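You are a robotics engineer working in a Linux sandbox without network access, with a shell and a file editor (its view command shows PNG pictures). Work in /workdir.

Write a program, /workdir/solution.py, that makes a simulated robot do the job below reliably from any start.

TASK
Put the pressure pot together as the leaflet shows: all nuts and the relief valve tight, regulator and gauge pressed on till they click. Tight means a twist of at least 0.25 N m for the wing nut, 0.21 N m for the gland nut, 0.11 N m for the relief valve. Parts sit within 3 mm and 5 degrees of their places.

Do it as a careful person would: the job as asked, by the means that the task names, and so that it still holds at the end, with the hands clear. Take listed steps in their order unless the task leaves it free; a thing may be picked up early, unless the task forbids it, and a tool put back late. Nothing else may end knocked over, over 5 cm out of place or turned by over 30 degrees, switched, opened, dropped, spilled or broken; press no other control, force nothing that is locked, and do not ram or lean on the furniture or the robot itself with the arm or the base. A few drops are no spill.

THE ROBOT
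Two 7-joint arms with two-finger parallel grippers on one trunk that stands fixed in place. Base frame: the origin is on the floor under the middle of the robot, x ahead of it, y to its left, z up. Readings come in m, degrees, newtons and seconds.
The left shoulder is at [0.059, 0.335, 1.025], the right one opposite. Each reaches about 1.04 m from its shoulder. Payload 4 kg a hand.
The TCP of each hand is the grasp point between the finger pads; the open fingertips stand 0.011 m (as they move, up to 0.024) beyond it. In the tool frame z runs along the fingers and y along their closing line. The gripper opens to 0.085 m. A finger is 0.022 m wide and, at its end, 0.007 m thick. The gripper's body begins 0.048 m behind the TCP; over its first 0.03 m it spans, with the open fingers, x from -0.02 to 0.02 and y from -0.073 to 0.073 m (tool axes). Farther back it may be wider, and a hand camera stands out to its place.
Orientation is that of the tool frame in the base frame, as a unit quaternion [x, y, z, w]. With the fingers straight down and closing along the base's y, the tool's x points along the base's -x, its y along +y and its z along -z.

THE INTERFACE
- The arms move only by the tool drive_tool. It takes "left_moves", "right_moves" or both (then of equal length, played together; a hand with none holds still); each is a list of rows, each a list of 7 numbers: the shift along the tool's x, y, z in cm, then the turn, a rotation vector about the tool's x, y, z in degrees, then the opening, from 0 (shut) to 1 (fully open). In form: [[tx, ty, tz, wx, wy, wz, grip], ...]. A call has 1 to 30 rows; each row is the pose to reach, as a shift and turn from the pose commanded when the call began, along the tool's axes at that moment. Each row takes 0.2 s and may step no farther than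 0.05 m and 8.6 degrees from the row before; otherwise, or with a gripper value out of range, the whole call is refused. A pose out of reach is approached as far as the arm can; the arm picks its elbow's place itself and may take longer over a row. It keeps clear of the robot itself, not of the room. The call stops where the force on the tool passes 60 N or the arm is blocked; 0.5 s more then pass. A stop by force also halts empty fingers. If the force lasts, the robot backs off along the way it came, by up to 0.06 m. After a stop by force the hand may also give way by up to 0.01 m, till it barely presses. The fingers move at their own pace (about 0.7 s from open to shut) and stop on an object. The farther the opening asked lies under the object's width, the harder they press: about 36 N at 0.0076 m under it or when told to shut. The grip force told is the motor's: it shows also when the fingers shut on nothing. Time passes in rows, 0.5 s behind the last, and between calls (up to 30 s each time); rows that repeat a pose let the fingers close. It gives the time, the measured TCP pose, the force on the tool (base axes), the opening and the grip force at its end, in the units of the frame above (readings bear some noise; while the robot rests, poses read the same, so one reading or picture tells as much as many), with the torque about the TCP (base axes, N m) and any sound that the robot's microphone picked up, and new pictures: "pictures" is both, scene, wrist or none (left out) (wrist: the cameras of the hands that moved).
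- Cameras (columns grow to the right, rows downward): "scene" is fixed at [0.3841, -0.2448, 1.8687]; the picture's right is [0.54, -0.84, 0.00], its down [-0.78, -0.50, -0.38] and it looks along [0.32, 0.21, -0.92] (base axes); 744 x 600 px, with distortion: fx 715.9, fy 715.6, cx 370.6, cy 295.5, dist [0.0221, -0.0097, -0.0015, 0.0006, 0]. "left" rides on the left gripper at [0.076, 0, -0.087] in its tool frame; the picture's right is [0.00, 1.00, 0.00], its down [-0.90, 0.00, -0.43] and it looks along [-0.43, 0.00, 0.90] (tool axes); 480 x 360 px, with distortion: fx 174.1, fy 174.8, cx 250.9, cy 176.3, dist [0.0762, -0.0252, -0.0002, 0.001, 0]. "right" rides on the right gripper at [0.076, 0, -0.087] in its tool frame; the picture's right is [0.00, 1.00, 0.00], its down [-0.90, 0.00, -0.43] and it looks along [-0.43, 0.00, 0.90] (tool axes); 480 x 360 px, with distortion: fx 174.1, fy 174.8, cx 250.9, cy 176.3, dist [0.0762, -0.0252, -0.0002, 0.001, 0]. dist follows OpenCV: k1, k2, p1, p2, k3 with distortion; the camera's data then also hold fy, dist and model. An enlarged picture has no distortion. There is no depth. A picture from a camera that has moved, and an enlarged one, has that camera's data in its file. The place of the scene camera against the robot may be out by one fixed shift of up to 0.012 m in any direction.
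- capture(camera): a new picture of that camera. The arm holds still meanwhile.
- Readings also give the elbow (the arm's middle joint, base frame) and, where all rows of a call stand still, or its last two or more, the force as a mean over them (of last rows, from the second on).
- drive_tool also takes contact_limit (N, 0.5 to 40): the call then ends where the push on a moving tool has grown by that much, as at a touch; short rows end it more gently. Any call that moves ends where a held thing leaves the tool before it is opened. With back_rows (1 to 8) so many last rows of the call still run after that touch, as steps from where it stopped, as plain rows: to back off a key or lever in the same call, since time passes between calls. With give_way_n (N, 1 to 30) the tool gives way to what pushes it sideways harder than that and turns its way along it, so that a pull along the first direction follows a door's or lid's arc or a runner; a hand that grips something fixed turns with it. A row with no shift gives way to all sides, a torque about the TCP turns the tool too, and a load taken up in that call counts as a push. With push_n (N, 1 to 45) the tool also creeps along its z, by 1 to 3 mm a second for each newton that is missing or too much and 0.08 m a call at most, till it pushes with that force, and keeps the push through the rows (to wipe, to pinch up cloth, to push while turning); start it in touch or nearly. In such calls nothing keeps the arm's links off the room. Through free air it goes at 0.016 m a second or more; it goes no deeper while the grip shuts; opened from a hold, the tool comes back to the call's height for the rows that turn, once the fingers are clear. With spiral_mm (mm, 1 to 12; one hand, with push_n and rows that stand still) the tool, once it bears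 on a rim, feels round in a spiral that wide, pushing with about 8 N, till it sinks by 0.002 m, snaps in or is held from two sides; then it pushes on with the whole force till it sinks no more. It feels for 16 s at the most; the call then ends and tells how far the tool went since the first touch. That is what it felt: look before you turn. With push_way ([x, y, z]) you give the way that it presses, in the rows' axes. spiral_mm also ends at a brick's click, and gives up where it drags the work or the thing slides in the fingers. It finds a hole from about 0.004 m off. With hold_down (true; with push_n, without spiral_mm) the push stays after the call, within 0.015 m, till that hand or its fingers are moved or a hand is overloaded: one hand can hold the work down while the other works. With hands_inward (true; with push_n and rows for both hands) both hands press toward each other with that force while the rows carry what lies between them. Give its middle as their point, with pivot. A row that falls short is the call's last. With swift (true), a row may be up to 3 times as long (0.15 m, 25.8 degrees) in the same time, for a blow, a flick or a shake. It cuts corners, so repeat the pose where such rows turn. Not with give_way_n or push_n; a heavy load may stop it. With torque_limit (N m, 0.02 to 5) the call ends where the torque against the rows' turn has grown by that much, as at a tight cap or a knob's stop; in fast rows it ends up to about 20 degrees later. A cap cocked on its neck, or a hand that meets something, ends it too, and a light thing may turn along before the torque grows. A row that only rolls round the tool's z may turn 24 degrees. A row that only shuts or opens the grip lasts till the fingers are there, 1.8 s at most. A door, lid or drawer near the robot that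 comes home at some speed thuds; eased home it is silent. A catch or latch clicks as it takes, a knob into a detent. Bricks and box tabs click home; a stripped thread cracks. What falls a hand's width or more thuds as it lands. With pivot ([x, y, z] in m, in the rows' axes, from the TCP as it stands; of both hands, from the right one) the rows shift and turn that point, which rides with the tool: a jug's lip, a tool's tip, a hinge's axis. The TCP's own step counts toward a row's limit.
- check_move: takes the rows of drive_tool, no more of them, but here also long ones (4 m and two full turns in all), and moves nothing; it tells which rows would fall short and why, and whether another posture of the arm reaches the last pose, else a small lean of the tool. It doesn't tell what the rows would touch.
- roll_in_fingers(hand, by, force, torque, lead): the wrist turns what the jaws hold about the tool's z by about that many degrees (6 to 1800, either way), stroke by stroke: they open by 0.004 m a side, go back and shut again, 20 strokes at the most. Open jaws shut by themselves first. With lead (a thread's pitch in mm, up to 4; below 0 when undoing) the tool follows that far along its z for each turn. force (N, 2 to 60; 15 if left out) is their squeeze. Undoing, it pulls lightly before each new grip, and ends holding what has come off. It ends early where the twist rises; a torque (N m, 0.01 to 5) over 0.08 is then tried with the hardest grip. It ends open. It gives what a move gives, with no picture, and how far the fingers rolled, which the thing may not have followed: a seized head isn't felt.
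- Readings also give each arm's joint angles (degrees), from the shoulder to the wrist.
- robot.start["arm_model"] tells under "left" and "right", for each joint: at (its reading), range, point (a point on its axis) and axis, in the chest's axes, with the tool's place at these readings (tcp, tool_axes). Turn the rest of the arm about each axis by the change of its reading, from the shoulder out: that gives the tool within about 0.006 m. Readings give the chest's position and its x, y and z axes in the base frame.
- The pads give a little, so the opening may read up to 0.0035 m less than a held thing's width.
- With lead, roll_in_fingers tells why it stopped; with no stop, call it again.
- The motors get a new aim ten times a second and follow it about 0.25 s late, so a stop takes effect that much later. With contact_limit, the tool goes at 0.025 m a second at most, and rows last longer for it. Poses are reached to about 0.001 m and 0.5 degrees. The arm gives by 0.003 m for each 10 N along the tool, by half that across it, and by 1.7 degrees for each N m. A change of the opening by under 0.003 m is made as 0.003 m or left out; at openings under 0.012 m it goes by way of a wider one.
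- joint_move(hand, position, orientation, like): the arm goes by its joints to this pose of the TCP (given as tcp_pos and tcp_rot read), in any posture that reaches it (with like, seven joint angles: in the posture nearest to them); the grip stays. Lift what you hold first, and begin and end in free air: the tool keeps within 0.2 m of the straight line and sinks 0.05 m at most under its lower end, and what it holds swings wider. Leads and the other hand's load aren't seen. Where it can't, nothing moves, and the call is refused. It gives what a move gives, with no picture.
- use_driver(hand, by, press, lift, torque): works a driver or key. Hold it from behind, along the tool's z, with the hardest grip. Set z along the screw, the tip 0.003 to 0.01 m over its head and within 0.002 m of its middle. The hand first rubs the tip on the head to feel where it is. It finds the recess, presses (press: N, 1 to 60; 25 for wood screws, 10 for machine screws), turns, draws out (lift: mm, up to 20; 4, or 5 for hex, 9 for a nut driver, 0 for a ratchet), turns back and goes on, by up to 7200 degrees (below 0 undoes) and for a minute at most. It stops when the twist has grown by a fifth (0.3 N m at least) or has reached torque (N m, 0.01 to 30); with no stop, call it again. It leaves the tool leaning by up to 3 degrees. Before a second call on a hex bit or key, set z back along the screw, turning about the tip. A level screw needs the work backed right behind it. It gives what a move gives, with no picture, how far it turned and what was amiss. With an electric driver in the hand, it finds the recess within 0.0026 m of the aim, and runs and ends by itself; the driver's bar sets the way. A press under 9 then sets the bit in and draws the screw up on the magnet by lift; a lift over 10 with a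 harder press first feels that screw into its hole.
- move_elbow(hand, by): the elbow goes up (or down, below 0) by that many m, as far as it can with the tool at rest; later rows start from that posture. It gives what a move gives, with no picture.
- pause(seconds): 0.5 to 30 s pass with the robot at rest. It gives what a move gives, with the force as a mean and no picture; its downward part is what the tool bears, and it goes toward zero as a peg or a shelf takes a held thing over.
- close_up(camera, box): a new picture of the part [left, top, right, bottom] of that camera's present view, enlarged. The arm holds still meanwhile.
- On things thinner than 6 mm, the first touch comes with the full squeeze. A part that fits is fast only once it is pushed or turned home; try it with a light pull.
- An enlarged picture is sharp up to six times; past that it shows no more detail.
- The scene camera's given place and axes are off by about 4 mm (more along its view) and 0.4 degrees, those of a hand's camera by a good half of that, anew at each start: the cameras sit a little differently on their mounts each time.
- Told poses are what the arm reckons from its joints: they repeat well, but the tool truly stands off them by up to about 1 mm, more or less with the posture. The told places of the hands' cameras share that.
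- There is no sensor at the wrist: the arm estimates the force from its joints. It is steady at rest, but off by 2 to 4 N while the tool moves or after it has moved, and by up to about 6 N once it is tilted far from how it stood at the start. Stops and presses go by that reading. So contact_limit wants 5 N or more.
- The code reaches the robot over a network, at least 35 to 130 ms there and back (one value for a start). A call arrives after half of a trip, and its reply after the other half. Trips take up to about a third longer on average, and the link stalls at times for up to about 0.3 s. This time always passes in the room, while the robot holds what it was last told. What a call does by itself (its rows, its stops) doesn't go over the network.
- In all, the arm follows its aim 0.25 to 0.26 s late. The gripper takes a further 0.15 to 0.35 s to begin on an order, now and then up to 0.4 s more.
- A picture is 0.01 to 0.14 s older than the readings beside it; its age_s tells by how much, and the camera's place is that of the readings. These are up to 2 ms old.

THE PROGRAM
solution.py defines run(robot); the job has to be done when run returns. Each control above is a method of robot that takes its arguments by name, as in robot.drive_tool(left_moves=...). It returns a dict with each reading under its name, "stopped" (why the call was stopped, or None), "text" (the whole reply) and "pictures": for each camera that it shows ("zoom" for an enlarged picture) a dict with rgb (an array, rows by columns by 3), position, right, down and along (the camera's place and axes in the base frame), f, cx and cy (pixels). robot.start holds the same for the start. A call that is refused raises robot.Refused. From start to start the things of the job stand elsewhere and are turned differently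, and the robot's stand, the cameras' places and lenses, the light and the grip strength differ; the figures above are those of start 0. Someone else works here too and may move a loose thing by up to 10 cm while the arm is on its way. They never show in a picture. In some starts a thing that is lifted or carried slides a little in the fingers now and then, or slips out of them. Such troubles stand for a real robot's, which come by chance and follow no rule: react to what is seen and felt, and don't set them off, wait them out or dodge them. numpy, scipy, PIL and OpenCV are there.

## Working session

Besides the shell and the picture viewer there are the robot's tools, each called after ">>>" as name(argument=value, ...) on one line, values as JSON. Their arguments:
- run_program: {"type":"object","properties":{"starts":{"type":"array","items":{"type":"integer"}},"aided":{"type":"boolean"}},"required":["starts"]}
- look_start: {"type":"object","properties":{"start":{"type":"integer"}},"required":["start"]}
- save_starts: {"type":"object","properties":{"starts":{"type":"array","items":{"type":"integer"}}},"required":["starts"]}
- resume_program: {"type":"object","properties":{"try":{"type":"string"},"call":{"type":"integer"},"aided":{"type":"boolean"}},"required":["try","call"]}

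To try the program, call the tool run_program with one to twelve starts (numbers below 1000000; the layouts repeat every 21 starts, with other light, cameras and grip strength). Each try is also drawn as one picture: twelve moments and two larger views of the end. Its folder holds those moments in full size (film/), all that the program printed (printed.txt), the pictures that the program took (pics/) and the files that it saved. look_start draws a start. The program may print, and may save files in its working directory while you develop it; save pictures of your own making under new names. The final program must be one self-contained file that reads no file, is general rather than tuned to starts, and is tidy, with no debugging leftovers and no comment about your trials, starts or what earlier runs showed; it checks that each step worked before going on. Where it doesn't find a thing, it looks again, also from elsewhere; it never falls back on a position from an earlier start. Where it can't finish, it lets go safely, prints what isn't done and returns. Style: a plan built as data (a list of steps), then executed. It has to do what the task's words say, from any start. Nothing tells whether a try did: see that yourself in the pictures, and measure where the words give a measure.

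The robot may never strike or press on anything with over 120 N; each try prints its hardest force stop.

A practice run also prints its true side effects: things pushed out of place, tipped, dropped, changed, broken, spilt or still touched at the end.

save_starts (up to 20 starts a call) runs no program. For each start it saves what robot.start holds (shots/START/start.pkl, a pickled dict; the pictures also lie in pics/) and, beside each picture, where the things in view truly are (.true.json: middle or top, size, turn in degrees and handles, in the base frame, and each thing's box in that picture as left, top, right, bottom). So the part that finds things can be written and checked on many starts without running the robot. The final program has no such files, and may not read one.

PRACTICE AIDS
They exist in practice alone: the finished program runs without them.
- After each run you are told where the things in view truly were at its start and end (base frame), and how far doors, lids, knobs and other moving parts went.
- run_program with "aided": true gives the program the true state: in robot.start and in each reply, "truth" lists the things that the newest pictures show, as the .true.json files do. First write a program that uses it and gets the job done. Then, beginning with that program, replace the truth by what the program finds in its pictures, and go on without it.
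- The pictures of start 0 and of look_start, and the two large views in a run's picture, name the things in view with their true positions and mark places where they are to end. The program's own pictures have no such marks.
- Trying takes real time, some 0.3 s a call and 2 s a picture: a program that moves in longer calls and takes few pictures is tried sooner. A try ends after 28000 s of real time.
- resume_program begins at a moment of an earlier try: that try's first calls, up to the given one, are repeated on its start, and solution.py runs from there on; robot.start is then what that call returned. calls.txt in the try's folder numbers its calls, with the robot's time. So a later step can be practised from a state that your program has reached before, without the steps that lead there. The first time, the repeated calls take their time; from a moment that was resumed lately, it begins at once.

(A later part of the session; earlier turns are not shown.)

```bash
cd /workdir; cat src/40_hand.py src/50_plan.py
```

```text
# ---------------------------------------------------------------- the hands

SHOULDERS = {"left": np.array([0.059, 0.335, 1.025]), "right": np.array([0.059, -0.335, 1.025])}
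WRIST, ARM = 0.3095, 0.733            # from the TCP back to the wrist; from the shoulder to the wrist at most
FULL = 0.085
BRISK, STEADY, GENTLE = 22.5, 8.0, 2.0      # degrees a row
POINTING_DOWN = np.diag([-1.0, 1.0, -1.0])
CAMERA = Pose((0.076, 0, -0.087), [[0, -0.902, -0.431], [1, 0, 0], [0, -0.431, 0.902]])


def tool_axes(yaw, lean=0.0):
    """Fingers down, the camera trailing the heading `yaw`; with `lean` they point ahead along it."""
    return turn(UP, yaw) @ turn((0, 1, 0), -lean) @ POINTING_DOWN


def tip_length(gap):
    """How far the fingertips stand beyond the TCP."""
    return np.sqrt(0.0568 ** 2 - (gap / 2 - 0.00535) ** 2) - 0.032


def hand_boxes(gap):
    """The hand as boxes (low corner, high corner) in the tool's frame."""
    g, t = gap / 2 / MM, tip_length(gap) / MM
    wide = 66 + g / 4.5
    side = [(-11, g, t - 38, 11, g + 7.5, t), (-11, g, t - 40, 11, g + 14, t - 6),
            (-15, g, t - 56, 15, g + 31, t - 40), (-19, 0, t - 72, 19, (g + 31 + wide) / 2, t - 56),
            (-20, 0, -95, 20, wide, t - 72)]
    boxes = side + [(x0, -y1, z0, x1, -y0, z1) for x0, y0, z0, x1, y1, z1 in side]
    boxes += [(-38, -38, -260, 38, 38, -99), (-55, -17, -122, -30, 17, -82), (64, -15, -117, 99, 15, -82),
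              (35, -47, -175, 80, 47, -130)]
    return np.array(boxes).reshape(-1, 2, 3) * MM


@lru_cache
def hand_points(gap):
    """Points all over the hand, in the tool's frame."""
    points = []
    for low, high in hand_boxes(gap):
        pitch = 0.007 if high[2] > -0.09 else 0.016
        grid = np.stack(np.meshgrid(*[np.linspace(a, b, 2 + int((b - a) / pitch)) for a, b in zip(low, high)]), -1)
        grid = grid.reshape(-1, 3)
        points.append(grid[np.any(np.isclose(grid, low) | np.isclose(grid, high), 1)])
    return np.vstack(points)


def behind_boxes(boxes, points, eye):
    ray = eye - points
    ray = np.where(np.abs(ray) < 1e-9, 1e-9, ray)
    a, b = (boxes[:, None, 0] - points) / ray, (boxes[:, None, 1] - points) / ray
    return np.any(np.maximum(np.minimum(a, b).max(2), 0) < np.minimum(np.maximum(a, b).min(2), 1), 0)


def reach_left(side, tool):
    """How much farther the arm could stretch at this pose."""
    return ARM - np.linalg.norm(tool((0, 0, -WRIST)) - SHOULDERS[side])


def swing_and_twist(R):
    """Splits tool axes into a lean (rotation vector) and the heading before it."""
    axis = np.cross(-UP, R[:, 2])
    swing = unit(axis) * np.arctan2(np.linalg.norm(axis), -R[2, 2])
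    return swing, heading(-(Rotation.from_rotvec(-swing).as_matrix() @ R)[:, 0])


def bearing(side, point):
    return heading(point - SHOULDERS[side])


def spin(side, tool):
    """The wrist's roll, 0 to 360. Its last joint ends near 0, where the camera faces the shoulder."""
    return (swing_and_twist(tool.R)[1] - bearing(side, tool((0, 0, -WRIST)))) % 360


def spin_left(side, tool):
    """How far the wrist could roll on, the shorter way, in degrees."""
    return 152 - abs(spin(side, tool) - 180)


def outline(shape, pose, margin=0.0):
    """Points round a part, for a picture to take in."""
    around = np.array([toward(a) for a in range(0, 360, 30)])
    return pose(np.vstack([around * (r + margin) + [x, y, z] for x, y, r, z0, z1 in shape.solids for z in (z0, z1)]))


class Trouble(Exception):
    """A step didn't go as it should."""


@dataclass
class Load:
    part: "Part"
    pose: Pose           # in the tool's frame
    gap: float           # of the fingers as they took it
    quality: float = 0   # of its first sighting in the fingers


class Hand:
    def __init__(self, robot, side):
        self.robot, self.side = robot, side
        self.reply = robot.start
        self.opening = FULL
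        self.aim, self.landings = self.pose, 3      # where the present command brings the tool
        self.lens = robot.start["pictures"][side]
        self.mount = np.zeros(6)
        self.load = None

    def read(self, name):
        return np.array(self.reply[f"{self.side}_{name}"])

    @property
    def pose(self):
        return Pose(self.read("tcp_pos"), Rotation.from_quat(self.read("tcp_rot")).as_matrix())

    @property
    def gap(self):
        return float(self.read("finger_gap"))

    @property
    def heard_click(self):
        return bool(re.search(r"heard:.*(snap|click)", self.reply["text"]))

    def drive(self, poses, held=False, openings=None, **options):
        """One call through these poses of the tool; True if nothing stopped it. A tool that is `held`
        by the work stands off its command, so its readings then say nothing about that."""
        openings = openings or [self.opening] * len(poses)
        self.opening, back = openings[-1], self.aim.inverse()
        rows = [[*(100 * step.p), *Rotation.from_matrix(step.R).as_rotvec(degrees=True), opening / FULL]
                for step, opening in zip((back @ pose for pose in poses), openings)]
        self.reply = self.robot.drive_tool(**{f"{self.side}_moves": np.array(rows).tolist()}, **options)
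        goal, now = poses[-1], self.pose
        miss = Rotation.from_matrix(now.R @ goal.R.T).as_rotvec()
        if self.reply["stopped"]:
            self.aim, self.landings = now, 0
        elif held:
            self.aim = goal
        elif np.linalg.norm(now.p - goal.p) > 1.6 * MM or np.linalg.norm(miss) > 0.012:
            self.aim, self.landings = now, 1
        elif np.linalg.norm(goal.p - self.aim.p) > 3 * MM:
            self.landings = min(self.landings + 1, 4)
            self.aim = Pose(goal.p + (now.p - goal.p) / self.landings,
                            Rotation.from_rotvec(miss / self.landings).as_matrix() @ goal.R)
        else:
            self.aim = goal
        return not self.reply["stopped"]

    def path(self, goal, pace):
        """Poses on the straight way to `goal`, rolling the way round that the wrist allows."""
        start = self.aim
        (swing0, yaw0), (swing1, yaw1) = swing_and_twist(start.R), swing_and_twist(goal.R)
        spin0 = 180 + self.read("joint angles")[6] * (1 if self.side == "right" else -1)
        spin0 += wrap(spin(self.side, start) - spin0)
        roll = wrap(yaw1 - yaw0)
        if abs(roll) > 12:
            roll += 360 * round((spin(self.side, goal) - spin0 - roll) / 360)
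        angle = abs(roll) + np.degrees(np.linalg.norm(swing1 - swing0))
        rows = max(np.linalg.norm(goal.p - start.p) / pace, angle / 8)
        t = np.linspace(0, 1, int(np.ceil(max(rows, 1))) + 1)[1:]
        if rows > 2:
            t = np.r_[t[0] / 3, t[:-1], 1 - t[0] / 3, 1]
        return [Pose(start.p + s * (goal.p - start.p),
                     Rotation.from_rotvec(swing0 + s * (swing1 - swing0)).as_matrix() @ tool_axes(yaw0 + s * roll))
                for s in t]

    def move(self, goal, pace=0.035, **options):
        """Goes straight to `goal`, `pace` m a row; True if nothing stopped it."""
        poses = self.path(goal, pace)
        return all(self.drive(poses[i:i + 21], **options) for i in range(0, len(poses), 21))

    def shift(self, by, **options):
        return self.move(self.aim.shifted(by), **options)

    def set_fingers(self, opening):
        self.drive([self.aim], held=True, openings=[float(np.clip(opening, 0, FULL))])

    def arc(self, axis, degrees, pace, sink=0.0):
        """Poses that turn the tool about the upright line through `axis` while it sinks."""
        rows = int(np.ceil(abs(degrees) / pace))
        return [Pose.upright(axis - UP * sink * t, degrees * t) @ self.aim.shifted(-axis)
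                for t in np.arange(1, rows + 1) / rows]

    def twist(self, axis, degrees, pace, sink=0.0, **options):
        poses = self.arc(axis, degrees, pace, sink)
        return all(self.drive(poses[i:i + 30], held=True, swift=pace > 8, **options) for i in range(0, len(poses), 30))

    def go_back(self, axis, degrees, opening):
        """Opens the fingers and turns back for another stroke."""
        poses = self.arc(axis, degrees, BRISK)
        self.drive([self.aim] * 2 + poses, held=True, openings=[opening] * (2 + len(poses)), swift=True)

    def cover(self, with_load):
        """A test for what the fingers and their load now hide."""
        back, load = self.pose.inverse(), self.load if with_load else None
        boxes = hand_boxes(self.gap)[:10] + np.array([-1, 1])[:, None] * 1.2 * MM

        def hidden(points, eye):
            points, eye = back(points), back(eye)
            covered = behind_boxes(boxes, points, eye)
            if load:
                inside = load.pose.inverse()
                covered |= behind(load.part.shape.solids, inside(points), inside(eye), 1.5 * MM)
            return covered
        return hidden

    def look(self, points, past_load=True):
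        """An enlarged picture that takes in these points."""
        q = (self.pose @ CAMERA).inverse()(points)
        size = np.array(self.lens["rgb"].shape[1::-1])
        uv = np.clip(q[:, :2] / np.maximum(q[:, 2:], 0.01) * self.lens["f"] + [self.lens["cx"], self.lens["cy"]], 0, size)
        half = size / 2 * np.clip(np.max((np.ptp(uv, axis=0) + 12) / size), 1 / 6, 0.98)
        middle = np.clip((uv.min(0) + uv.max(0)) / 2, half, size - half)
        box = [int(round(c)) for c in (*(middle - half), *(middle + half))]
        return View(self.robot.close_up(camera=self.side, box=box)["pictures"]["zoom"], self.mount, self.cover(past_load))

# ---------------------------------------------------------------- the plan

@dataclass(frozen=True)
class Grip:
    """How a part is taken. Lengths are in mm."""
    width: float                 # between the pads
    tips: float                  # the fingertips' height above the part's underside
    room: float = 5              # beside each pad on the way down
    wall: float = 0              # the radius of the wall, for a ring or a cup that is taken by it
    yaws: tuple = None           # the tool's headings on the part that suit; any if None
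    leans: tuple = (0, 10, 20, 30, 40, 50)


@dataclass(frozen=True)
class Thread:
    pitch: float                 # mm
    tight: float                 # N m
    stroke: float                # degrees
    swing: float                 # mm: how wide the fingers open to go back
    smooth: bool = True          # the fingers slip on it once it is tight


@dataclass(frozen=True)
class Step:
    """One part to fit. Lengths are in mm in the pot's frame, heights those of the part's underside."""
    kind: str
    way: str                     # the Job method that fits it
    at: tuple                    # where it sits
    mouth: float                 # the height at which it meets what guides it
    short: float = 0             # how far above its seat it is let go, or comes to rest by itself
    keyed: bool = False          # whether it has to face as the pot does
    thread: Thread = None


GRIPS = {
    "liner": Grip(3, 84, room=12, wall=60),
    "gasket": Grip(10.5, 0.8, room=7, wall=71),
    "lid": Grip(26, 8),
    "washer": Grip(22, 0.4),
    "wing nut": Grip(17, 2.5, yaws=(90, 270), leans=(0,)),
    "tube": Grip(12, 130, room=7),
    "gland nut": Grip(31, 4, leans=(0,)),
    "valve": Grip(20, 12, leans=(0,)),
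    "regulator": Grip(30, 22, yaws=(90, 270)),
    "gauge": Grip(41, 22, yaws=(90, 270)),
}
WING_THREAD = Thread(pitch=1.25, tight=0.25, stroke=180, swing=46, smooth=False)
GLAND_THREAD = Thread(pitch=1.5, tight=0.21, stroke=240, swing=38)
VALVE_THREAD = Thread(pitch=1.5, tight=0.11, stroke=90, swing=26)

PLAN = [
    Step("liner", "drop_in", (0, 0, 5), mouth=102, short=14),
    Step("gasket", "drop_in", (0, 0, 100), mouth=104, short=2.2),
    Step("lid", "set_down", (0, 0, LID_SEAT), mouth=125.5, keyed=True),
    *[Step("washer", "drop_in", (*at, 110), mouth=125.5, short=1.5) for at in STUDS],
    *[Step("wing nut", "screw_on", (*at, 113.6), mouth=125.5, short=8.6, thread=WING_THREAD) for at in STUDS],
    Step("tube", "set_down", (0, 0, 16), mouth=138),
    Step("gland nut", "screw_on", (0, 0, 131), mouth=168, short=4.6, thread=GLAND_THREAD),
    Step("valve", "screw_on", (*VALVE_PORT, 118), mouth=127.5, short=6, thread=VALVE_THREAD),
    Step("gauge", "press_on", (*GAUGE_PORT, 118), mouth=131, short=2, keyed=True),
    Step("regulator", "press_on", (*REGULATOR_PORT, 118), mouth=131, short=2, keyed=True),
]
```

```bash
cd /workdir; cat src/60_bench.py
```

```text
# ---------------------------------------------------------------- what stands on the bench

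FRONT = 0.495                                        # the bench's edge
LEVELS = {"pot": (0,), "closed pot": (0,), "liner": (0,), "lid": (0,), "gasket": (12, 0), "washer": (16, 8, 0)}
ON_BOARD = (8, 0)                                    # mm over the bench at which the parts can rest


@dataclass(eq=False)
class Part:
    kind: str
    pose: Pose = None            # where it was last seen
    seat: Pose = None            # where it sits in the pot's frame, once it is fitted

    @property
    def shape(self):
        return SHAPES[self.kind]

    @property
    def big(self):
        return self.shape.radius > 0.05

    @property
    def levels(self):
        return BENCH + np.array(LEVELS.get(self.kind, ON_BOARD)) * MM


def cylinders(shape, pose):
    """Upright cylinders (x, y, r, z0, z1) that hold a part at that pose."""
    x, y, r, z0, z1 = shape.solids.T
    low, high = pose(np.column_stack([x, y, z0])), pose(np.column_stack([x, y, z1]))
    rim = r * np.sin(np.radians(pose.tilt))
    return np.column_stack([(low + high)[:, :2] / 2, r + np.hypot(*(high - low)[:, :2].T) / 2,
                            np.minimum(low[:, 2], high[:, 2]) - rim, np.maximum(low[:, 2], high[:, 2]) + rim])


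def clearance(points, obstacles):
    """The least distance from these points to upright cylinders; below 0 inside."""
    middle = points.mean(0)
    near = np.hypot(*(obstacles[:, :2] - middle[:2]).T) - obstacles[:, 2] < np.ptp(points[:, :2], axis=0).max() + 0.03
    if not near.any():
        return 0.03
    x, y, r, z0, z1 = obstacles[near].T[:, :, None]
    side = np.hypot(points[:, 0] - x, points[:, 1] - y) - r
    ends = np.maximum(z0 - points[:, 2], points[:, 2] - z1)
    return float(min(0.03, np.where((side > 0) & (ends > 0), np.hypot(side, ends), np.maximum(side, ends)).min()))


def grasp_on(grip, yaw, lean, side=1):
    """The tool's pose in the frame of a part that it grips."""
    R = tool_axes(yaw, lean)
    depth = 7.0 if lean else 2.0                     # of the pad's point that comes to lie on the part's axis
    height = grip.tips + 11 * np.sin(np.radians(abs(lean))) + depth * np.cos(np.radians(lean))
    return Pose((UP * height + R[:, 1] * side * grip.wall) * MM - R[:, 2] * (tip_length(grip.width * MM) - depth * MM), R)


class Bench:
    """Where the things are, and where the hands have room among them."""

    def __init__(self):
        self.pot = Part("pot")
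        self.parts = [Part(step.kind) for step in PLAN]
        self.stands = np.zeros((0, 5))

    def place_of(self, part):
        return self.pot.pose @ part.seat if part.seat else part.pose

    def known(self, but=None):
        return [part for part in [self.pot] + self.parts if part is not but and self.place_of(part)]

    def obstacles(self, but=None):
        """Everything but one part, as cylinders that reach down to the bench."""
        rows = np.vstack([self.stands] + [cylinders(part.shape, self.place_of(part)) for part in self.known(but)])
        rows[:, 3] = 0
        return rows

    def room_round(self, points, but):
        """How far these points keep from the other things on their way down."""
        obstacles = self.obstacles(but)
        return clearance(points, obstacles[obstacles[:, 4] > points[:, 2].min() + 0.5 * MM])

    def room_for(self, tool, gap, but):
        return self.room_round(tool(hand_points(gap)), but)

    def safe_height(self, start, goal, load=None):
        """The TCP's height at which the hand and its load clear all things between two poses."""
        below, around = 0.03, 0.105
        if load:
            shape = load.part.shape
            below = max(below, *(end.p[2] - cylinders(shape, end @ load.pose)[:, 3].min() for end in (start, goal)))
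            around = max(around, flat(goal.R @ load.pose.p) + shape.radius + 0.02)
        things = self.obstacles(load and load.part)
        way = start.p[:2] + np.linspace(0, 1, 20)[:, None] * (goal.p - start.p)[:2]
        near = np.linalg.norm(way[:, None] - things[:, :2], axis=2).min(0) < things[:, 2] + around
        return max([BENCH + 0.045, *things[near, 4]]) + below + 0.018

    def spot_margin(self, spot, wanted):
        """How well the pot would stand there: in reach of upright hands, and clear of the other things."""
        pot = Pose(spot, self.pot.pose.R)
        way = self.pot.pose.p + np.linspace(0.25, 1, 7)[:, None] * (spot - self.pot.pose.p)
        margins = [spot[0] - FRONT - 0.06]
        for step, part in zip(PLAN, self.parts):
            if not part.seat and part.pose:
                room = part.shape.radius + (0.095 if part.shape.height > 0.08 else 0.07)
                room = max(room, 0.118 if step.thread or part is wanted else 0.1)
                margins.append(np.hypot(*(way - part.pose.p)[:, :2].T).min() - room)
            if not part.seat and part.pose and step.thread:
                tools = [Pose(p, POINTING_DOWN) for p in (pot(np.array([*step.at[:2], step.mouth + 50]) * MM), part.pose.p + UP * 0.15)]
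                margins.append(max(min(reach_left(side, tool) for tool in tools) for side in SHOULDERS))
        return min(margins)

    def best_spot(self, wanted=None):
        """The place for the pot that leaves most to spare, above all round a `wanted` part."""
        spots = [np.array([x, y, BENCH]) for x in np.arange(FRONT + 0.06, 0.66, 0.005) for y in np.arange(-0.12, 0.12, 0.004)]
        return max(spots, key=lambda spot: min(self.spot_margin(spot, wanted), 0.02) - 0.05 * abs(spot[1]) + 0.01 * spot[0])

    def best_seat(self, step, side, load):
        """The pose at its seat (in the pot's frame) that suits the hand best, and the room that leaves."""
        grip, thread, options = GRIPS[step.kind], step.thread, []
        half = thread.stroke / 2 if thread else 0
        gap = (thread.swing if thread else grip.width + 7) * MM
        for yaw in (0,) if step.keyed else range(0, 360, 15):
            seat = Pose.upright(np.array(step.at) * MM, yaw)
            tool = self.pot.pose @ seat @ load.pose.inverse()
            high = tool.shifted(UP * (step.mouth - step.at[2] + 30) * MM)
            margin = min(reach_left(side, high), (spin_left(side, tool) - half) * MM)
            if margin > 0:
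                low = tool.shifted(UP * (0 if thread else step.short) * MM)
                margin = min(margin, *(self.room_for(low.turned(turn(UP, a)), gap, load.part)
                                       for a in np.linspace(-half, half, 1 + int(half / 15))))
            options.append((min(margin, 0.006) - 1e-5 * abs(spin(side, tool) - 180), margin, seat.turned(turn(UP, half))))
        return max(options, key=lambda option: option[0])[1:]

    def best_grasp(self, step, part, failed):
        """The room left by the best way to take and fit a part, that hand, and its pose on the part.
        It shuns the tool axes that `failed`."""
        grip, options = GRIPS[step.kind], []
        leans = sorted({sign * lean for lean in grip.leans for sign in (1, -1)})
        for side, yaw, lean, wall in product(SHOULDERS, grip.yaws or range(0, 360, 15), leans, (1, -1) if grip.wall else (1,)):
            load = Load(part, grasp_on(grip, yaw, lean, wall).inverse(), grip.width * MM)
            tool = part.pose @ load.pose.inverse()
            high = tool.at_height(self.safe_height(tool.at_height(0).shifted(self.pot.pose.p - tool.p), tool, load))
            reach = min(reach_left(side, high), reach_left(side, tool))
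            if reach > 0.002 and spin_left(side, tool) > 0:
                cost = abs(lean) + 0.3 * max(lean, 0) + 0.03 * abs(spin(side, tool) - 180) - 100 * min(reach, 0.02) \
                    + 60 * flat(part.pose.p - SHOULDERS[side]) + 40 * sum(abs(R[:, 1] @ tool.R[:, 1]) > 0.85 for R in failed)
                options.append((cost, side, load))
        best = (-1.0, None, None)
        for _, side, load in sorted(options, key=lambda option: option[0]):
            grasp = load.pose.inverse()
            margin = self.room_for(part.pose @ grasp, (grip.width + 2 * grip.room) * MM, part)
            if margin > best[0]:
                margin = min(margin, self.best_seat(step, side, load)[0])
            if margin > best[0] + 0.5 * MM:
                best = margin, side, grasp
            if margin > (0.5 if step.thread else 4) * MM:
                break
        top = outline(part.shape, part.pose.shifted(UP * 0.05))
        return min(best[0], self.room_round(top, part)), *best[1:]
```

```bash
cd /workdir; sed -n 1,330p src/70_job.py
```

```text
# ---------------------------------------------------------------- moving about and looking

CLEAR = 0.42             # the quality from which a sighting is believed
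STANDING = (0.02, 0.02, 0.001, 0, 0, 0.1)           # how far a fit may move a part that stands on a known level


class Lost(Trouble):
    """A thing isn't where it was."""

    def __init__(self, part):
        super().__init__(f"the {part.kind} isn't where it was")
        self.part = part


class Crew:
    """The two hands over the bench."""

    def __init__(self, robot):
        self.hands = {side: Hand(robot, side) for side in SHOULDERS}
        self.bench = Bench()
        self.pot = self.bench.pot
        self.mistaken = []                           # (kind, position) of what only looked like a part

    def travel(self, hand, goal, pace=0.04):
        """Up, across and down to `goal`."""
        z = self.bench.safe_height(hand.aim, goal, hand.load)
        stations = [end.at_height(z) for end in (hand.aim, goal) if end.p[2] < z - 3 * MM]
        for station in stations + [goal]:
            if not hand.move(station, pace):
                raise Trouble("the hand was stopped on its way")

    def park(self, hand):
        rest = Pose((0.36, np.copysign(0.43, SHOULDERS[hand.side][1]), 1.03), tool_axes(180))
        if flat(hand.aim.p - rest.p) > 0.02:
            self.travel(hand, rest.at_height(max(rest.p[2], self.bench.safe_height(hand.aim, rest, hand.load))))

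    def take_turn(self, hand):
        """Brings the other hand out of the way."""
        for other in self.hands.values():
            if other is not hand:
                self.park(other)

    def free_hand(self, point):
        return min(self.hands.values(), key=lambda hand: (hand.load is not None, flat(point - SHOULDERS[hand.side])))

    def look(self, hand, points, but=None):
        """An enlarged picture that knows what the tall fitted parts cover."""
        view = hand.look(points)
        fingers = view.hidden
        fitted = [cylinders(part.shape, self.bench.place_of(part)) for part in self.bench.parts
                  if part.seat and part is not but and not part.big and part.kind != "washer"]
        if fitted:
            view.hidden = lambda points, eye: fingers(points, eye) | behind(np.vstack(fitted), points, eye, 0.5 * MM)
        return view

    def sight(self, hand, part, radius):
        """Finds a standing part within `radius` of where it was. Gives the picture."""
        shape = part.shape
        view = self.look(hand, outline(shape, part.pose, radius), part)
        score, position = scan(view, shape, part.pose.p, radius)[0]
        guess = Pose.upright(position, 0 if shape.marks is None else find_yaw(view, shape, position))
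        seen = fit([view], shape, guess, (0.02, 0.02, 0 if len(part.levels) == 1 else 0.004, 0, 0, 0.1))
        if min(score, seen.quality) < CLEAR:
            raise Lost(part)
        part.pose = seen.pose
        return view

    def hover(self, hand, point, height, lean=0.0):
        """Puts the hand over a point, its camera on the far side."""
        R = tool_axes(bearing(hand.side, point) + 180, -lean)
        self.travel(hand, Pose(point + UP * height - R[:, 0] * 0.02, R))

    # ------------------------------------------------------------ searching

    def candidates(self, hand, parts, middle, radius):
        """Where parts like these may stand within a square: (score, kind, pose, the camera's place)."""
        kinds = {part.kind: part for part in parts}.values()
        corners = np.array([(x, y, 0) for x in (1, -1) for y in (1, -1)])
        reach = radius + max(part.shape.radius for part in kinds)
        view = self.look(hand, np.vstack([middle + corners * reach + UP * z for z in (0, 0.06)]))
        found = []
        for part in kinds:
            level = middle + UP * (max(part.levels[0], BENCH + 0.008 * (not part.big)) - BENCH)
            spots = [spot for corner in corners
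                     for spot in scan(view, part.shape, level + corner * radius / 2, radius / 2 + 2 * MM, count=3)]
            for score, position in sorted(spots, key=lambda spot: -spot[0])[:8]:
                if score > 0.35:
                    yaw = find_yaw(view, part.shape, position) if part.big and part.shape.marks is not None else 0
                    shape = part.shape if part.big else part.shape.plain
                    seen = fit([view], shape, Pose.upright(position, yaw), (0.005, 0.005, 0.004 * (len(part.levels) > 1), 0, 0, 0.1))
                    found.append((score * seen.quality, part.kind, seen.pose, view.eye))
        return found

    def assign(self, found, parts):
        """Gives the parts the best places that no other thing explains. Gives those left without."""
        missing = list(parts)
        for score, kind, pose, eye in sorted(found, key=lambda candidate: -candidate[0]):
            part = next((part for part in missing if part.kind == kind), None)
            if part is None or score < 0.3 or any(k == kind and flat(p - pose.p) < 0.01 for k, p in self.mistaken):
                continue
            top = pose.p + UP * part.shape.height
            beyond = eye + (top - eye) * (eye[2] - BENCH) / (eye[2] - top[2])
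            others = [cylinders(other.shape, self.bench.place_of(other)) for other in self.bench.known() if other not in missing]
            if not others or not behind(np.vstack(others), beyond[None], eye, 3 * MM)[0]:
                part.pose = pose
                missing.remove(part)
        return missing

    def raise_camera(self, hand, eye):
        """Puts a hand's camera there, looking straight down."""
        R = tool_axes(180, -25.5)
        hand.opening = FULL
        self.travel(hand, Pose(eye - R @ CAMERA.p, R), pace=0.045)

    def survey(self, parts, ahead, aside):
        """Looks over the whole bench from one pair of places."""
        found = []
        big, small = [part for part in parts if part.big], [part for part in parts if not part.big]
        for hand in self.hands.values():
            if hand.load is None:
                way = np.sign(SHOULDERS[hand.side][1])
                self.raise_camera(hand, np.array([ahead, way * aside, BENCH + 0.43]))
                if big:
                    found += self.candidates(hand, big, np.array([0.75, way * 0.24, BENCH]), 0.29)
                for x, y in product((0.615, 0.865), (0.14, 0.42)) if small else ():
                    found += self.candidates(hand, small, np.array([x, way * y, BENCH]), 0.14)
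        return found

    def search(self, parts):
        """Finds loose parts: first near their last place, then all over the bench from several sides."""
        missing = parts
        if parts[0].pose:
            last = parts[0].pose.at_height(BENCH).p
            hand = self.free_hand(last)
            self.take_turn(hand)
            self.raise_camera(hand, np.array([np.clip(last[0] - 0.1, 0.5, 0.7), last[1], BENCH + 0.38]))
            missing = self.assign(self.candidates(hand, missing, last, 0.125), missing)
        for ahead, aside in ((0.55, 0.24), (0.66, 0.36), (0.5, 0.16)):
            if missing:
                for hand in self.hands.values():
                    if hand.load or abs(hand.aim.p[1]) < 0.15 or hand.aim.p[1] * SHOULDERS[hand.side][1] < 0:
                        self.park(hand)
                missing = self.assign(self.survey(missing, ahead, aside), missing)
        if missing:
            raise Trouble("can't find the " + ", ".join(part.kind for part in missing))

    def measure_pot(self, hand):
        self.take_turn(hand)
        hand.opening = FULL
        self.hover(hand, self.pot.pose.p, 0.24, lean=10 + 120 * max(flat(self.pot.pose.p - SHOULDERS[hand.side]) - 0.62, 0))
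        self.sight(hand, self.pot, 0.025)

    def calibrate(self, hand):
        """Finds how the hand's camera really sits, from views of the pot all round."""
        self.take_turn(hand)
        shape, pot, views = self.pot.shape, self.pot.pose, []
        hand.opening = FULL
        for roll, height in ((180, 0.19), (290, 0.26), (290, 0.19), (70, 0.19)):
            R = tool_axes(bearing(hand.side, pot.p) + roll)
            self.travel(hand, Pose(pot.p + UP * height - R[:, 0] * 0.02, R))
            views.append(self.look(hand, outline(shape, pot, 0.008)))
        seen = fit(views, shape, pot, (0.02, 0.02, 0, 0, 0, 0.1), reach=8 * MM, mount_play=(0.003,) * 3 + (0.005,) * 3)
        if seen.quality < 0.6:
            raise Lost(self.pot)
        hand.mount, self.pot.pose = views[0].mount, seen.pose

    def check_load(self, hand):
        """Measures how the part lies in the fingers. Gives how far it has moved there."""
        load, tool = hand.load, hand.pose
        if hand.gap < load.gap - max(1.5 * MM, 0.25 * load.gap):
            raise Trouble("it slipped out of the fingers")
        shape, was = load.part.shape, tool @ load.pose
        view = hand.look(outline(shape, was, 0.008), past_load=False)
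        seen = fit([view], shape, was, (0.001, 0.001, 0.0001, 0.003, 0.003, 0.01), tool.R)
        if load.quality and (seen.quality < 0.88 * load.quality or np.linalg.norm(seen.pose.p - was.p) > 0.6 * MM):
            guesses = [Pose(tool.p, turn(tool.R[:, 1], swing)) @ was.shifted(-tool.p - UP * slide)
                       for slide in (0, 0.004, 0.008) for swing in (0, 7, -7, 15, -15)]
            seen = max((fit([view], shape, guess, (0.004, 0.001, 0.004, 0.02, 0.1, 0.02), tool.R, reach=4 * MM)
                        for guess in guesses), key=lambda sighting: sighting.quality)
        if seen.quality < CLEAR:
            raise Trouble("it can't be made out in the fingers")
        load.pose, load.quality = tool.inverse() @ seen.pose, seen.quality
        return np.linalg.norm(seen.pose.p - was.p)


# ---------------------------------------------------------------- doing it

class Job(Crew):
    def prepare(self):
        """Finds everything, brings the pot into reach and calibrates the cameras on it."""
        self.search([self.pot] + self.bench.parts)
        self.bench.stands = np.array([[*part.pose.p[:2], 0.035, 0, BENCH + 0.045]
                                      for part in self.bench.parts if part.kind == "tube"])
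        self.persist(self.draw_pot)
        for hand in self.hands.values():
            self.persist(lambda: self.calibrate(hand))

    def persist(self, action, attempts=6):
        """Does an action, putting things right and trying again if it goes wrong."""
        trouble = None
        for _ in range(attempts):
            try:
                if trouble:
                    self.recover(trouble)
                return action()
            except Trouble as new:
                print(f"trouble: {new}")
                trouble = new
        raise trouble

    def recover(self, trouble):
        lost = [trouble.part] if isinstance(trouble, Lost) else []
        for hand in self.hands.values():
            if hand.load and hand.gap < hand.load.gap - max(1.5 * MM, 0.25 * hand.load.gap):
                part = hand.load.part
                part.pose, hand.load = Pose.upright((hand.pose @ hand.load.pose).at_height(BENCH).p), None
                lost.append(part)
        for part in lost:
            last = part.pose
            self.search([part])
            if flat(part.pose.p - last.p) < 0.004:
                self.mistaken.append((part.kind, last.p))
            if part is self.pot:
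                self.draw_pot()

    def draw_pot(self, wanted=None):
        """Slides the pot to where the hands can work on it."""
        hand = self.free_hand(self.pot.pose.p + (0, -0.03, 0))
        self.measure_pot(hand)
        spot = self.bench.best_spot(wanted)
        for _ in range(3):
            if self.bench.spot_margin(self.pot.pose.p, wanted) > min(self.bench.spot_margin(spot, wanted) - 2.5 * MM, 0.012):
                return
            (self.slide_open_pot if self.pot.kind == "pot" else self.slide_closed_pot)(hand, spot - self.pot.pose.p)
            self.pot.pose = self.pot.pose.shifted(spot - self.pot.pose.p)
            self.measure_pot(hand)

    def slide_open_pot(self, hand, by):
        """Tows it with two fingers behind its near wall."""
        way, tools = unit(by), []
        for lean, turned in product((0, 10, 20, 30), (0, 180)):
            R = turn(np.cross(unit((self.pot.pose.p - SHOULDERS[hand.side]) * [1, 1, 0]), UP), lean) @ tool_axes(heading(by) + turned)
            tools.append(Pose(self.pot.pose.p + UP * 0.086 + way * 0.028 - R[:, 2] * 0.02, R))
        tool = max(tools, key=lambda tool: min(reach_left(hand.side, tool.shifted(UP * 0.07)), 0.004, spin_left(hand.side, tool) * MM))
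        hand.opening = 0.05
        self.travel(hand, tool.shifted(UP * 0.05))
        self.sight_again(hand)
        if not hand.move(tool, contact_limit=10):
            raise Lost(self.pot)
        hand.shift(by + way * 0.018, pace=0.008)
        hand.shift(way * -0.015)

    def sight_again(self, hand):
        """Makes sure that the pot hasn't been moved."""
        before = self.pot.pose
        self.sight(hand, self.pot, 0.012)
        if flat(self.pot.pose.p - before.p) > 0.008:
            raise Lost(self.pot)

    def slide_closed_pot(self, hand, by):
        """Takes it by the boss of its lid."""
        pot, grip = self.pot.pose, GRIPS["lid"]
        tools = [pot.shifted(UP * LID_SEAT * MM) @ grasp_on(grip, yaw, 0) for yaw in range(0, 360, 10)]
        tool = max(tools, key=lambda tool: min(self.bench.room_for(tool, 0.038, None), spin_left(hand.side, tool) * MM))
        hand.opening = 0.038
        self.travel(hand, tool.shifted(UP * 0.06))
        self.sight_again(hand)
        if not hand.move(tool, contact_limit=10):
            raise Lost(self.pot)
        hand.set_fingers(0)
        hand.shift(by, pace=0.005)
        hand.set_fingers(0.038)

    # ------------------------------------------------------------ taking and bringing

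    def pick(self, step, part, failed):
        grip = GRIPS[step.kind]
        room, side, grasp = self.bench.best_grasp(step, part, failed)
        if room < 1.5 * MM and flat(part.pose.p - self.pot.pose.p) < 0.125:
            self.draw_pot(part)
            room, side, grasp = self.bench.best_grasp(step, part, failed)
        if room < -1.5 * MM:
            raise Trouble(f"no hand can take the {part.kind} where it is")
        hand, tool = self.hands[side], part.pose @ grasp
        self.take_turn(hand)
        hand.opening = (grip.width + 2 * grip.room) * MM
        self.travel(hand, tool.at_height(self.bench.safe_height(tool, tool)))
        views = [self.sight(hand, part, 0.015)]
        if part.shape.marks is None:
            part.pose = Pose(part.pose.p, (tool @ grasp.inverse()).R)
        elif abs(wrap(part.pose.yaw - (tool @ grasp.inverse()).yaw)) > 10:
            room, side, grasp = self.bench.best_grasp(step, part, failed)
            if side != hand.side or room < -1.5 * MM:
                raise Trouble(f"the {part.kind} stands turned")
            self.travel(hand, (part.pose @ grasp).at_height(hand.aim.p[2]))
        axes = part.pose.R
        hand.move((part.pose @ grasp).shifted(UP * max(0.02, part.shape.height - grip.tips * MM + 0.008)))
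        views.append(self.sight(hand, part, 0.005))
        self.settle(part, views, axes)
        tool = part.pose @ grasp
        failed.append(tool.R)
        hand.move(tool, contact_limit=8)
        if hand.pose.p[2] > tool.p[2] + 2.5 * MM:
            raise Trouble(f"the fingers met something beside the {part.kind}")
        hand.set_fingers(0)
        if not max(grip.width - 4.5, 0.5) * MM < hand.gap < (grip.width + 2.5) * MM:
            hand.set_fingers((grip.width + 2 * grip.room) * MM)
            raise Trouble(f"the fingers didn't close on the {part.kind}")
        failed.pop()
        hand.load = Load(part, hand.pose.inverse() @ part.pose, hand.gap)
        self.check_load(hand)
        hand.shift(UP * 0.015, pace=0.01)
        return hand

    @staticmethod
    def settle(part, views, axes):
        """Fixes a standing part's height from two pictures, and its place from the nearer one."""
        guess = Pose.upright(part.pose.p, heading(axes[:, 0]) + wrap(part.pose.yaw - heading(axes[:, 0]), part.shape.period)
                             * (part.shape.marks is not None))
        pose = fit(views, part.shape, guess, (0.02, 0.02, 0.004, 0, 0, 0.1)).pose
        level = part.levels[np.argmin(np.abs(part.levels - pose.p[2]))]
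        if abs(level - pose.p[2]) < 3 * MM:
            pose = pose.at_height(level)
        part.pose = fit(views[-1:], part.shape, pose, (0.02, 0.02, 0.0002, 0, 0, 0.1)).pose

    def line_up(self, hand, step):
        """Carries the load to just over its place. Gives its seat in the base frame."""
        load = hand.load
        rise = UP * (step.mouth - step.at[2]) * MM
```

```bash
cd /workdir; sed -n 331,800p src/70_job.py
```

```text
        seat = self.bench.best_seat(step, hand.side, load)[1]
        tool = (self.pot.pose @ seat).shifted(rise + UP * 0.025) @ load.pose.inverse()
        aside = unit(tool.R[:, 0] * [1, 1, 0]) * -(0.06 if step.kind == "lid" else 0.025)
        self.take_turn(hand)
        self.travel(hand, tool.shifted(aside), pace=0.03)
        self.check_load(hand)
        goal = self.sight_seat(hand, step) @ seat
        for height in (0.012, 0.002):
            if not hand.move(goal.shifted(rise + UP * height) @ load.pose.inverse(), pace=0.02):
                raise Trouble("the hand was stopped on its way")
        return goal

    def sight_seat(self, hand, step):
        """The pot's pose, as measured round the place of a step."""
        pot, shape = self.pot.pose, self.pot.shape
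        spot = pot(np.array([*step.at[:2], min(step.mouth - 8, 130)]) * MM)
        view = self.look(hand, outline(shape, pot, 0.005) if hand.load.part.big else spot + BALL * 0.042)
        seen = fit([view], shape, pot, (0.003, 0.003, 0.0002, 0, 0, 0.01), reach=4 * MM)
        if seen.quality < CLEAR:
            raise Lost(self.pot)
        if hand.load.part.big:
            return pot if flat(seen.pose.p - pot.p) < 1 * MM else seen.pose
        self.pot.pose = seen.pose
        return fit([view], shape.near(step.at, 14), seen.pose, (0.001, 0.001, 0.0002, 0, 0, 0), reach=1.2 * MM).pose

    def feed(self, hand, step, touch=True):
        """Lowers the load onto its place, till it touches or to where it is let go. Gives its seat."""
        goal, load = self.line_up(hand, step), hand.load
        for offset in np.array([(0, 0, 0), (0, 0, 0), (1, 0, 0), (-1, 0, 0), (0, 1, 0), (0, -1, 0)]) * 0.9 * MM:
            aim = goal.shifted(offset)
            if offset.any() or hand.reply["stopped"]:
                hand.move(aim.shifted(UP * (step.mouth - step.at[2] + 3) * MM) @ load.pose.inverse(), pace=0.02)
            hand.move(aim.shifted(UP * (step.short - 3 * touch) * MM) @ load.pose.inverse(), contact_limit=7)
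            if (hand.pose @ load.pose).p[2] - goal.p[2] < (step.short + 1.7) * MM:
                return aim
            hand.shift(UP * 0.008, pace=0.01)
            self.check_load(hand)
            hand.move(aim.shifted(UP * (step.mouth - step.at[2] + 3) * MM) @ load.pose.inverse(), pace=0.02)
        raise Trouble("it doesn't go on")

    def let_go(self, hand, step, goal):
        part, hand.load = hand.load.part, None
        hand.set_fingers((step.thread.swing if step.thread else GRIPS[step.kind].width + 7) * MM)
        part.pose = goal

    # ------------------------------------------------------------ the ways to fit a part

    def drop_in(self, hand, step):
        self.let_go(hand, step, self.feed(hand, step, touch=False))

    def set_down(self, hand, step):
        self.let_go(hand, step, self.feed(hand, step))

    def stroke(self, hand, thread, axis, pace):
        """Turns the part on by one stroke. False if it came to a stand."""
        left, limit = thread.stroke, max(1.5 * thread.tight, 0.36)
        while left > 1:
            before = hand.pose.yaw
            if hand.twist(axis, -left, pace, left / 360 * thread.pitch * MM, torque_limit=limit):
                break
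            gone = (before - hand.pose.yaw + 10) % 360 - 10
            if pace == GENTLE and gone < 4:
                return False
            left, pace = left - gone, GENTLE
        return True

    def screw_on(self, hand, step):
        thread, part = step.thread, hand.load.part
        goal = self.feed(hand, step)
        held, left, tight = hand.load, step.short * MM, False
        advance = thread.stroke / 360 * thread.pitch * MM
        while left > -1.5 * thread.pitch * MM:
            tight = not self.stroke(hand, thread, goal.p, BRISK if thread.smooth or left > 1.5 * MM else STEADY)
            left -= advance
            if tight:
                break
            hand.go_back(goal.p, thread.stroke, thread.swing * MM)
            hand.set_fingers(0)
            if abs(hand.gap - held.gap) > 3 * MM:
                break
        self.let_go(hand, step, Pose(goal.p, (hand.pose @ held.pose).R))
        if not tight and not (thread.smooth and left < 0):
            raise Trouble("it didn't come tight")

    def push(self, hand, give):
        """Pushes straight down, harder and harder, till a click or till the tool has sunk by `give`."""
        start = hand.aim
        for depth in np.arange(0.008, 0.045, 0.006):
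            going = hand.drive([start.shifted(-UP * depth)], held=True, contact_limit=40)
            clicked, sunk = hand.heard_click, start.p[2] - hand.pose.p[2]
            if clicked or not going or sunk > give:
                break
        hand.drive([start.shifted(-UP * sunk)], held=True)
        return clicked

    def press_on(self, hand, step):
        shape = hand.load.part.shape
        goal = self.feed(hand, step)
        clicked = self.push(hand, 0.006)
        self.let_go(hand, step, goal)
        if not clicked:
            gap = 2 * shape.solids[np.argmax(shape.solids[:, 4]), 2] - 0.008
            top = Pose(goal.p + UP * (shape.height + tip_length(gap)), tool_axes(swing_and_twist(hand.aim.R)[1]))
            hand.move(hand.aim.at_height(top.p[2] + 0.015))
            hand.opening = gap
            hand.move(top.shifted(UP * 0.012))
            hand.move(top.shifted(-UP * 0.002), contact_limit=7)
            if not self.push(hand, 0.006):
                raise Trouble("it didn't click")

    def inspect(self, hand, step, part):
        """Makes sure that the part sits in its place."""
        goal = part.pose
        hand.move(hand.aim.at_height(max(hand.aim.p[2] + 0.04, goal.p[2] + part.shape.height + (0.09 if part.big else 0.035))))
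        view = self.look(hand, outline(part.shape, goal, 0.008), part)
        guess = Pose(scan(view, part.shape, goal.p, 0.006)[0][1], goal.R)
        if step.thread and part.shape.marks is not None:
            guess = Pose.upright(guess.p, find_yaw(view, part.shape, guess.p))
        seen = fit([view], part.shape, guess, (0.004, 0.004, 0.003, 0.03, 0.03, 0.1))
        off = seen.pose.p - goal.p
        if seen.quality < CLEAR:
            raise Lost(part)
        if flat(off) > 2.2 * MM or abs(off[2]) > 1.8 * MM or seen.pose.tilt > 4 or step.keyed and abs(wrap(seen.pose.yaw - goal.yaw)) > 4:
            part.pose = seen.pose
            raise Trouble("it doesn't sit right")
        part.seat = self.pot.pose.inverse() @ Pose.upright(goal.p, seen.pose.yaw)
        if step.kind == "lid":
            self.pot.kind = "closed pot"

    def do(self, step):
        part = min((part for part in self.bench.parts if part.kind == step.kind and not part.seat),
                   key=lambda part: flat(part.pose.p - self.pot.pose.p))
        failed = []

        def attempt():
            hand = next((hand for hand in self.hands.values() if hand.load), None) or self.pick(step, part, failed)
            getattr(self, step.way)(hand, step)
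            self.inspect(hand, step, part)
        self.persist(attempt)
```

```bash
cd /workdir; cat dev/b1.py dev/full.py dev/dbg.py dev/x1.py dev/lg.sh dev/fits.py dev/build.sh; ls runs; ls runs/021_start8 | head -30
```

```text
"""dev build: src + dbg + x1 + extras; optional state from RUN:KEY"""
import sys,glob,base64,py_compile
parts=[open(f).read() for f in sorted(glob.glob('/workdir/src/*.py'))+['/workdir/dev/dbg.py','/workdir/dev/x1.py']]
for a in sys.argv[1:]:
    if ':' in a:
        run,key=a.split(':'); f=glob.glob('/workdir/runs/%03d_*/state_%s.pkl'%(int(run),key))[0]
        parts.append('STATE=%r\n'%open(f,'rb').read())
    else: parts.append(open(a).read())
open('/workdir/solution.py','w').write('\n'.join(parts)); py_compile.compile('/workdir/solution.py',doraise=True)

def run(robot):
    robot=Spy(robot); job=Job(robot); first=0; t0=time.time()
    try:
        if 'STATE' in globals(): first=load_state(job)['next']
        else: job.prepare(); save_state(job,0,next=0)
        for i,step in list(enumerate(PLAN))[first:globals().get('LAST',99)]:
            job.do(step); save_state(job,i+1,next=i+1)
        for hand in job.hands.values(): job.park(hand)
        log('ALL DONE')
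    except Exception:
        log('FAILED',traceback.format_exc()); builtins.print('FAILED')

# ---- development logging
import pickle, time, builtins, traceback
np.set_printoptions(suppress=True, precision=4, linewidth=220)
LOG = open('log.txt', 'w')
def log(*a): builtins.print(*a, file=LOG, flush=True)
def print(*a): log('!!', *a); builtins.print(*a)
def ps(p): return '(%.1f %.1f %.1f) yaw %.1f tilt %.1f' % (*(p.p*1000), p.yaw, p.tilt)
SPY = [None]
class Spy:
    def __init__(s, robot):
        s.r = robot; s.start = robot.start; s.Refused = robot.Refused; s.n = 0; s.truth = {}; s.note(robot.start); SPY[0] = s; s.fresh = {}
        if 'left' not in (robot.start.get('pictures') or {}) or 'right' not in robot.start['pictures']:
            s.start = dict(robot.start); s.start['pictures'] = {c: s.capture(camera=c)['pictures'][c] for c in ('left', 'right', 'scene')}
    def note(s, r):
        seen = {}
        for t in r.get('truth', []) or []: seen.setdefault(t['name'], []).append(t)
        if r.get('pictures'): s.fresh = seen
        s.truth.update(seen)
    def __getattr__(s, name):
        def f(**k):
            r = getattr(s.r, name)(**k); s.n += 1; s.note(r); s.last = list(r['pictures'].values())[0] if r.get('pictures') else None
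            h = k.get('hand') or ('right' if name=='pause' else None) or ('left' if 'left_moves' in k else 'right' if 'right_moves' in k else None)
            if h:
                R = Rotation.from_quat(r[h+'_tcp_rot']).as_matrix(); sw, yw = swing_and_twist(R)
                opts = ' '.join('%s=%.3g' % (a[:3], b) for a, b in k.items() if not a.endswith('_moves') and a != 'hand' and b)
                extra = ' | '.join(l for l in r['text'].split('\n') if not l.startswith(('t:', 'left_', 'right_', 'chest', 'right joints allow', 'left joints allow')))
                extra = re.sub(r'stopped in row (\d+) \(\w+ hand\): the (force|torque) (on the tool changed|grew).*?(\||$)', r'STOP-\2 row \1 ', extra)
                log('  #%d t%.0f %s %s %s' % (s.n, r['t'], h[0], name if name != 'drive_tool' else 'n%d' % len(k[h+'_moves']), opts), '(%.1f %.1f %.1f)' % tuple(np.array(r[h+'_tcp_pos'])*1000), 'yaw%.1f ln%.1f' % (yw, np.degrees(np.linalg.norm(sw))),
                    'F %.0f %.0f %.0f' % tuple(r[h+'_contact_force']), 'Mz %.2f' % r[h+'_moment'][2], 'gap%.1f/%.0f' % (r[h+'_finger_gap']*1000, r[h+'_grasp_force']), 'q%.0f,%.0f' % tuple(np.array(r[h+'_joint angles'])[[3,6]]), extra)
            return r
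        return f
TN={'pot':'pressure pot','closed pot':'pressure pot','liner':'pot liner','gasket':'lid gasket','lid':'pot lid','tube':'pick-up tube','washer':'clamp washer','wing nut':'wing nut','gland nut':'gland nut','valve':'relief valve','regulator':'air regulator','gauge':'air gauge'}
def tpose(name, t):
    p=np.array(t['centre']); p[2]=t['foot_top_z'][0]; yaw=t['yaw']+90
    if name=='regulator': p-=toward(yaw+90)*0.0065
    return Pose.upright(p,yaw)
def versus(name, pose):
    ts = SPY[0].fresh.get(TN.get(name), [])
    if not ts: return ''
    t = min(ts, key=lambda t: flat(np.array(t['centre']) - pose.p)); q = tpose(name, t)
    return 'TRUE%+.1f%+.1f%+.1f y%+.0f t%.0f' % (*((q.p - pose.p) * 1000), wrap(q.yaw - pose.yaw, SHAPES[name].period) * (SHAPES[name].marks is not None), t['tilt'])
_fit = fit; NFIT = [0]; QUIET = [0]
def fit(views, shape, pose, *a, **k):
    r = _fit(views, shape, pose, *a, **k)
    if QUIET[0]: return r
    NFIT[0] += 1
    name = [n for n, s in SHAPES.items() if s is shape]; name = name[0] if name else '?'
    import sys; who = sys._getframe(1).f_code.co_name
    if who == '<genexpr>': log('    try q%.2f' % r.quality, ps(r.pose)); return r
    log('  fit%d %s %s' % (NFIT[0], who, name), ps(r.pose), 'q%.2f' % r.quality, 'd%+.1f%+.1f%+.1f' % tuple((r.pose.p - pose.p) * 1000), versus(name, r.pose))
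    for i, view in enumerate(views[-1:]):
        im = np.ascontiguousarray(view.rgb[..., ::-1]); e = seen_edges(view, shape, r.pose)
        for u in view.project(r.pose(e[:, :3])): cv2.circle(im, tuple(int(round(c * 16)) for c in np.clip(u, -999, 9999)), 8, (255, 0, 255), -1, cv2.LINE_AA, 4)
        cv2.putText(im, '%d %s %s q%.2f' % (NFIT[0], who, name, r.quality), (4, 16), 0, 0.5, (0, 255, 255), 1)
        cv2.imwrite('fit%03d_%d.jpg' % (NFIT[0], i), im, [cv2.IMWRITE_JPEG_QUALITY, 88])
    return r
_scan = scan
def scan(*a, **k):
    r = _scan(*a, **k)
    if not QUIET[0]: log('  scan %.2f' % r[0][0])
    return r
_cand = Crew.candidates
def candidates(*a):
    QUIET[0] = 1
    try: return _cand(*a)
    finally: QUIET[0] = 0
Crew.candidates = candidates
_assign = Crew.assign
def assign(self, found, parts):
    r = _assign(self, found, parts); SPY[0].fresh = SPY[0].truth
    for kind in {p.kind: 0 for p in parts}:
        mine = [p.pose for p in parts if p.kind == kind and p not in r]
        c = sorted([f for f in found if f[1] == kind], key=lambda f: -f[0])
        log('  assign', kind, *['%.2f %s' % ([f[0] for f in c if f[2] is p][0], versus(kind, p) or ps(p)) for p in mine], '| next', ['%.2f (%.0f %.0f)' % (f[0], *(f[2].p[:2]*1000)) for f in c if all(flat(f[2].p - p.p) > 0.012 for p in mine)][:1])
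    return r
Crew.assign = assign
def traced(cls, name):
    f = getattr(cls, name)
    def g(self, *a, **k):
        log('>', name, *[getattr(x, 'kind', None) or getattr(x, 'side', '') for x in a]); return f(self, *a, **k)
    setattr(cls, name, g)
for n in 'search calibrate draw_pot pick line_up inspect recover screw_on press_on put_back'.split():
    if hasattr(Job, n): traced(Job, n)

def tp(p): return None if p is None else (p.p.tolist(),p.R.tolist())
def fp(t): return None if t is None else Pose(*t)
def save_state(job,key,**extra):
    b=job.bench
    st=dict(pot=(b.pot.kind,tp(b.pot.pose)),parts=[(p.kind,tp(p.pose),tp(p.seat)) for p in b.parts],stands=b.stands.tolist(),
            hands=[(h.mount.tolist(),h.opening,tp(h.aim),h.landings,h.load and (b.parts.index(h.load.part),tp(h.load.pose),h.load.gap,h.load.quality)) for h in job.hands.values()],extra=extra)
    pickle.dump(st,open('state_%s.pkl'%key,'wb'),2); log('=== state',key,'after call',SPY[0].n)
def load_state(job):
    st=pickle.loads(STATE); b=job.bench; b.pot.kind=st['pot'][0]; b.pot.pose=fp(st['pot'][1]); b.parts=[Part(k,fp(a),fp(c)) for k,a,c in st['parts']]; b.stands=np.array(st['stands'])
    for h,(m,o,a,l,ld) in zip(job.hands.values(),st['hands']): h.mount,h.opening,h.aim,h.landings,h.load=np.array(m),o,fp(a),l,ld and Load(b.parts[ld[0]],fp(ld[1]),*ld[2:])
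    return st['extra']
def tlog(*names):
    for n in names: log('   TRUE',n,[(t['centre'],t['yaw'],t['tilt'],t['foot_top_z']) for t in SPY[0].truth.get(TN[n],[])])
#!/bin/bash
# dev/lg.sh RUN[_startN] [grep pattern] [width]
r=${1%%_*}; s=""; [[ $1 == *_* ]] && s=_start${1##*_}
for f in /workdir/runs/$(printf %03d $((10#$r)))${s:-_*}/log.txt; do [ -z "$s" ] && echo "-- $(basename $(dirname $f))"; sed -e 's/  */ /g' $f | grep -E "${2:-.}" | cut -c1-${3:-200}; done
import sys,glob,cv2,numpy as np,os
run=sys.argv[1]
run=sorted(glob.glob('/workdir/runs/*'))[int(run)] if run.startswith('-') else glob.glob('/workdir/runs/%03d_*'%int(run))[0]
f=[]
for part in sys.argv[2].split(','):
    a,b=(part.split('-')*2)[:2]
    for i in range(int(a),int(b)+1): f+=sorted(glob.glob(run+'/fit%03d_*.jpg'%i))
cols=int(sys.argv[3]) if len(sys.argv)>3 else 3; W=int(sys.argv[4]) if len(sys.argv)>4 else 480
ims=[cv2.resize(cv2.imread(x),(W,W*3//4),interpolation=cv2.INTER_AREA) for x in f]
while len(ims)%cols: ims.append(np.zeros_like(ims[0]))
cv2.imwrite('/tmp/a.png',np.vstack([np.hstack(ims[i:i+cols]) for i in range(0,len(ims),cols)])); print(run,len(f))
#!/bin/bash
# usage: dev/build.sh [extra files...]  -> solution.py = src + extras
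cd /workdir; cat src/*.py "$@" > solution.py; python3 -m py_compile solution.py
003_start5
004_start5
005_start5
006_start5
007_start5
008_start5
009_start5
010_start5
011_start5
012_start5
013_start5
014_start5
015_start5
016_start5
017_start5
018_start5
019_start5
020_start10
020_start13
020_start17
020_start2
020_start31
020_start8
021_start8
calls.txt
film
film.png
fit001_0.jpg
fit002_0.jpg
fit003_0.jpg
fit004_0.jpg
fit005_0.jpg
fit006_0.jpg
fit007_0.jpg
fit008_0.jpg
fit009_0.jpg
fit010_0.jpg
fit011_0.jpg
fit027_0.jpg
fit028_0.jpg
fit029_0.jpg
fit030_0.jpg
fit031_0.jpg
fit032_0.jpg
fit033_0.jpg
fit034_0.jpg
fit050_0.jpg
fit051_0.jpg
fit052_0.jpg
fit053_0.jpg
fit054_0.jpg
fit055_0.jpg
fit056_0.jpg
fit057_0.jpg
```

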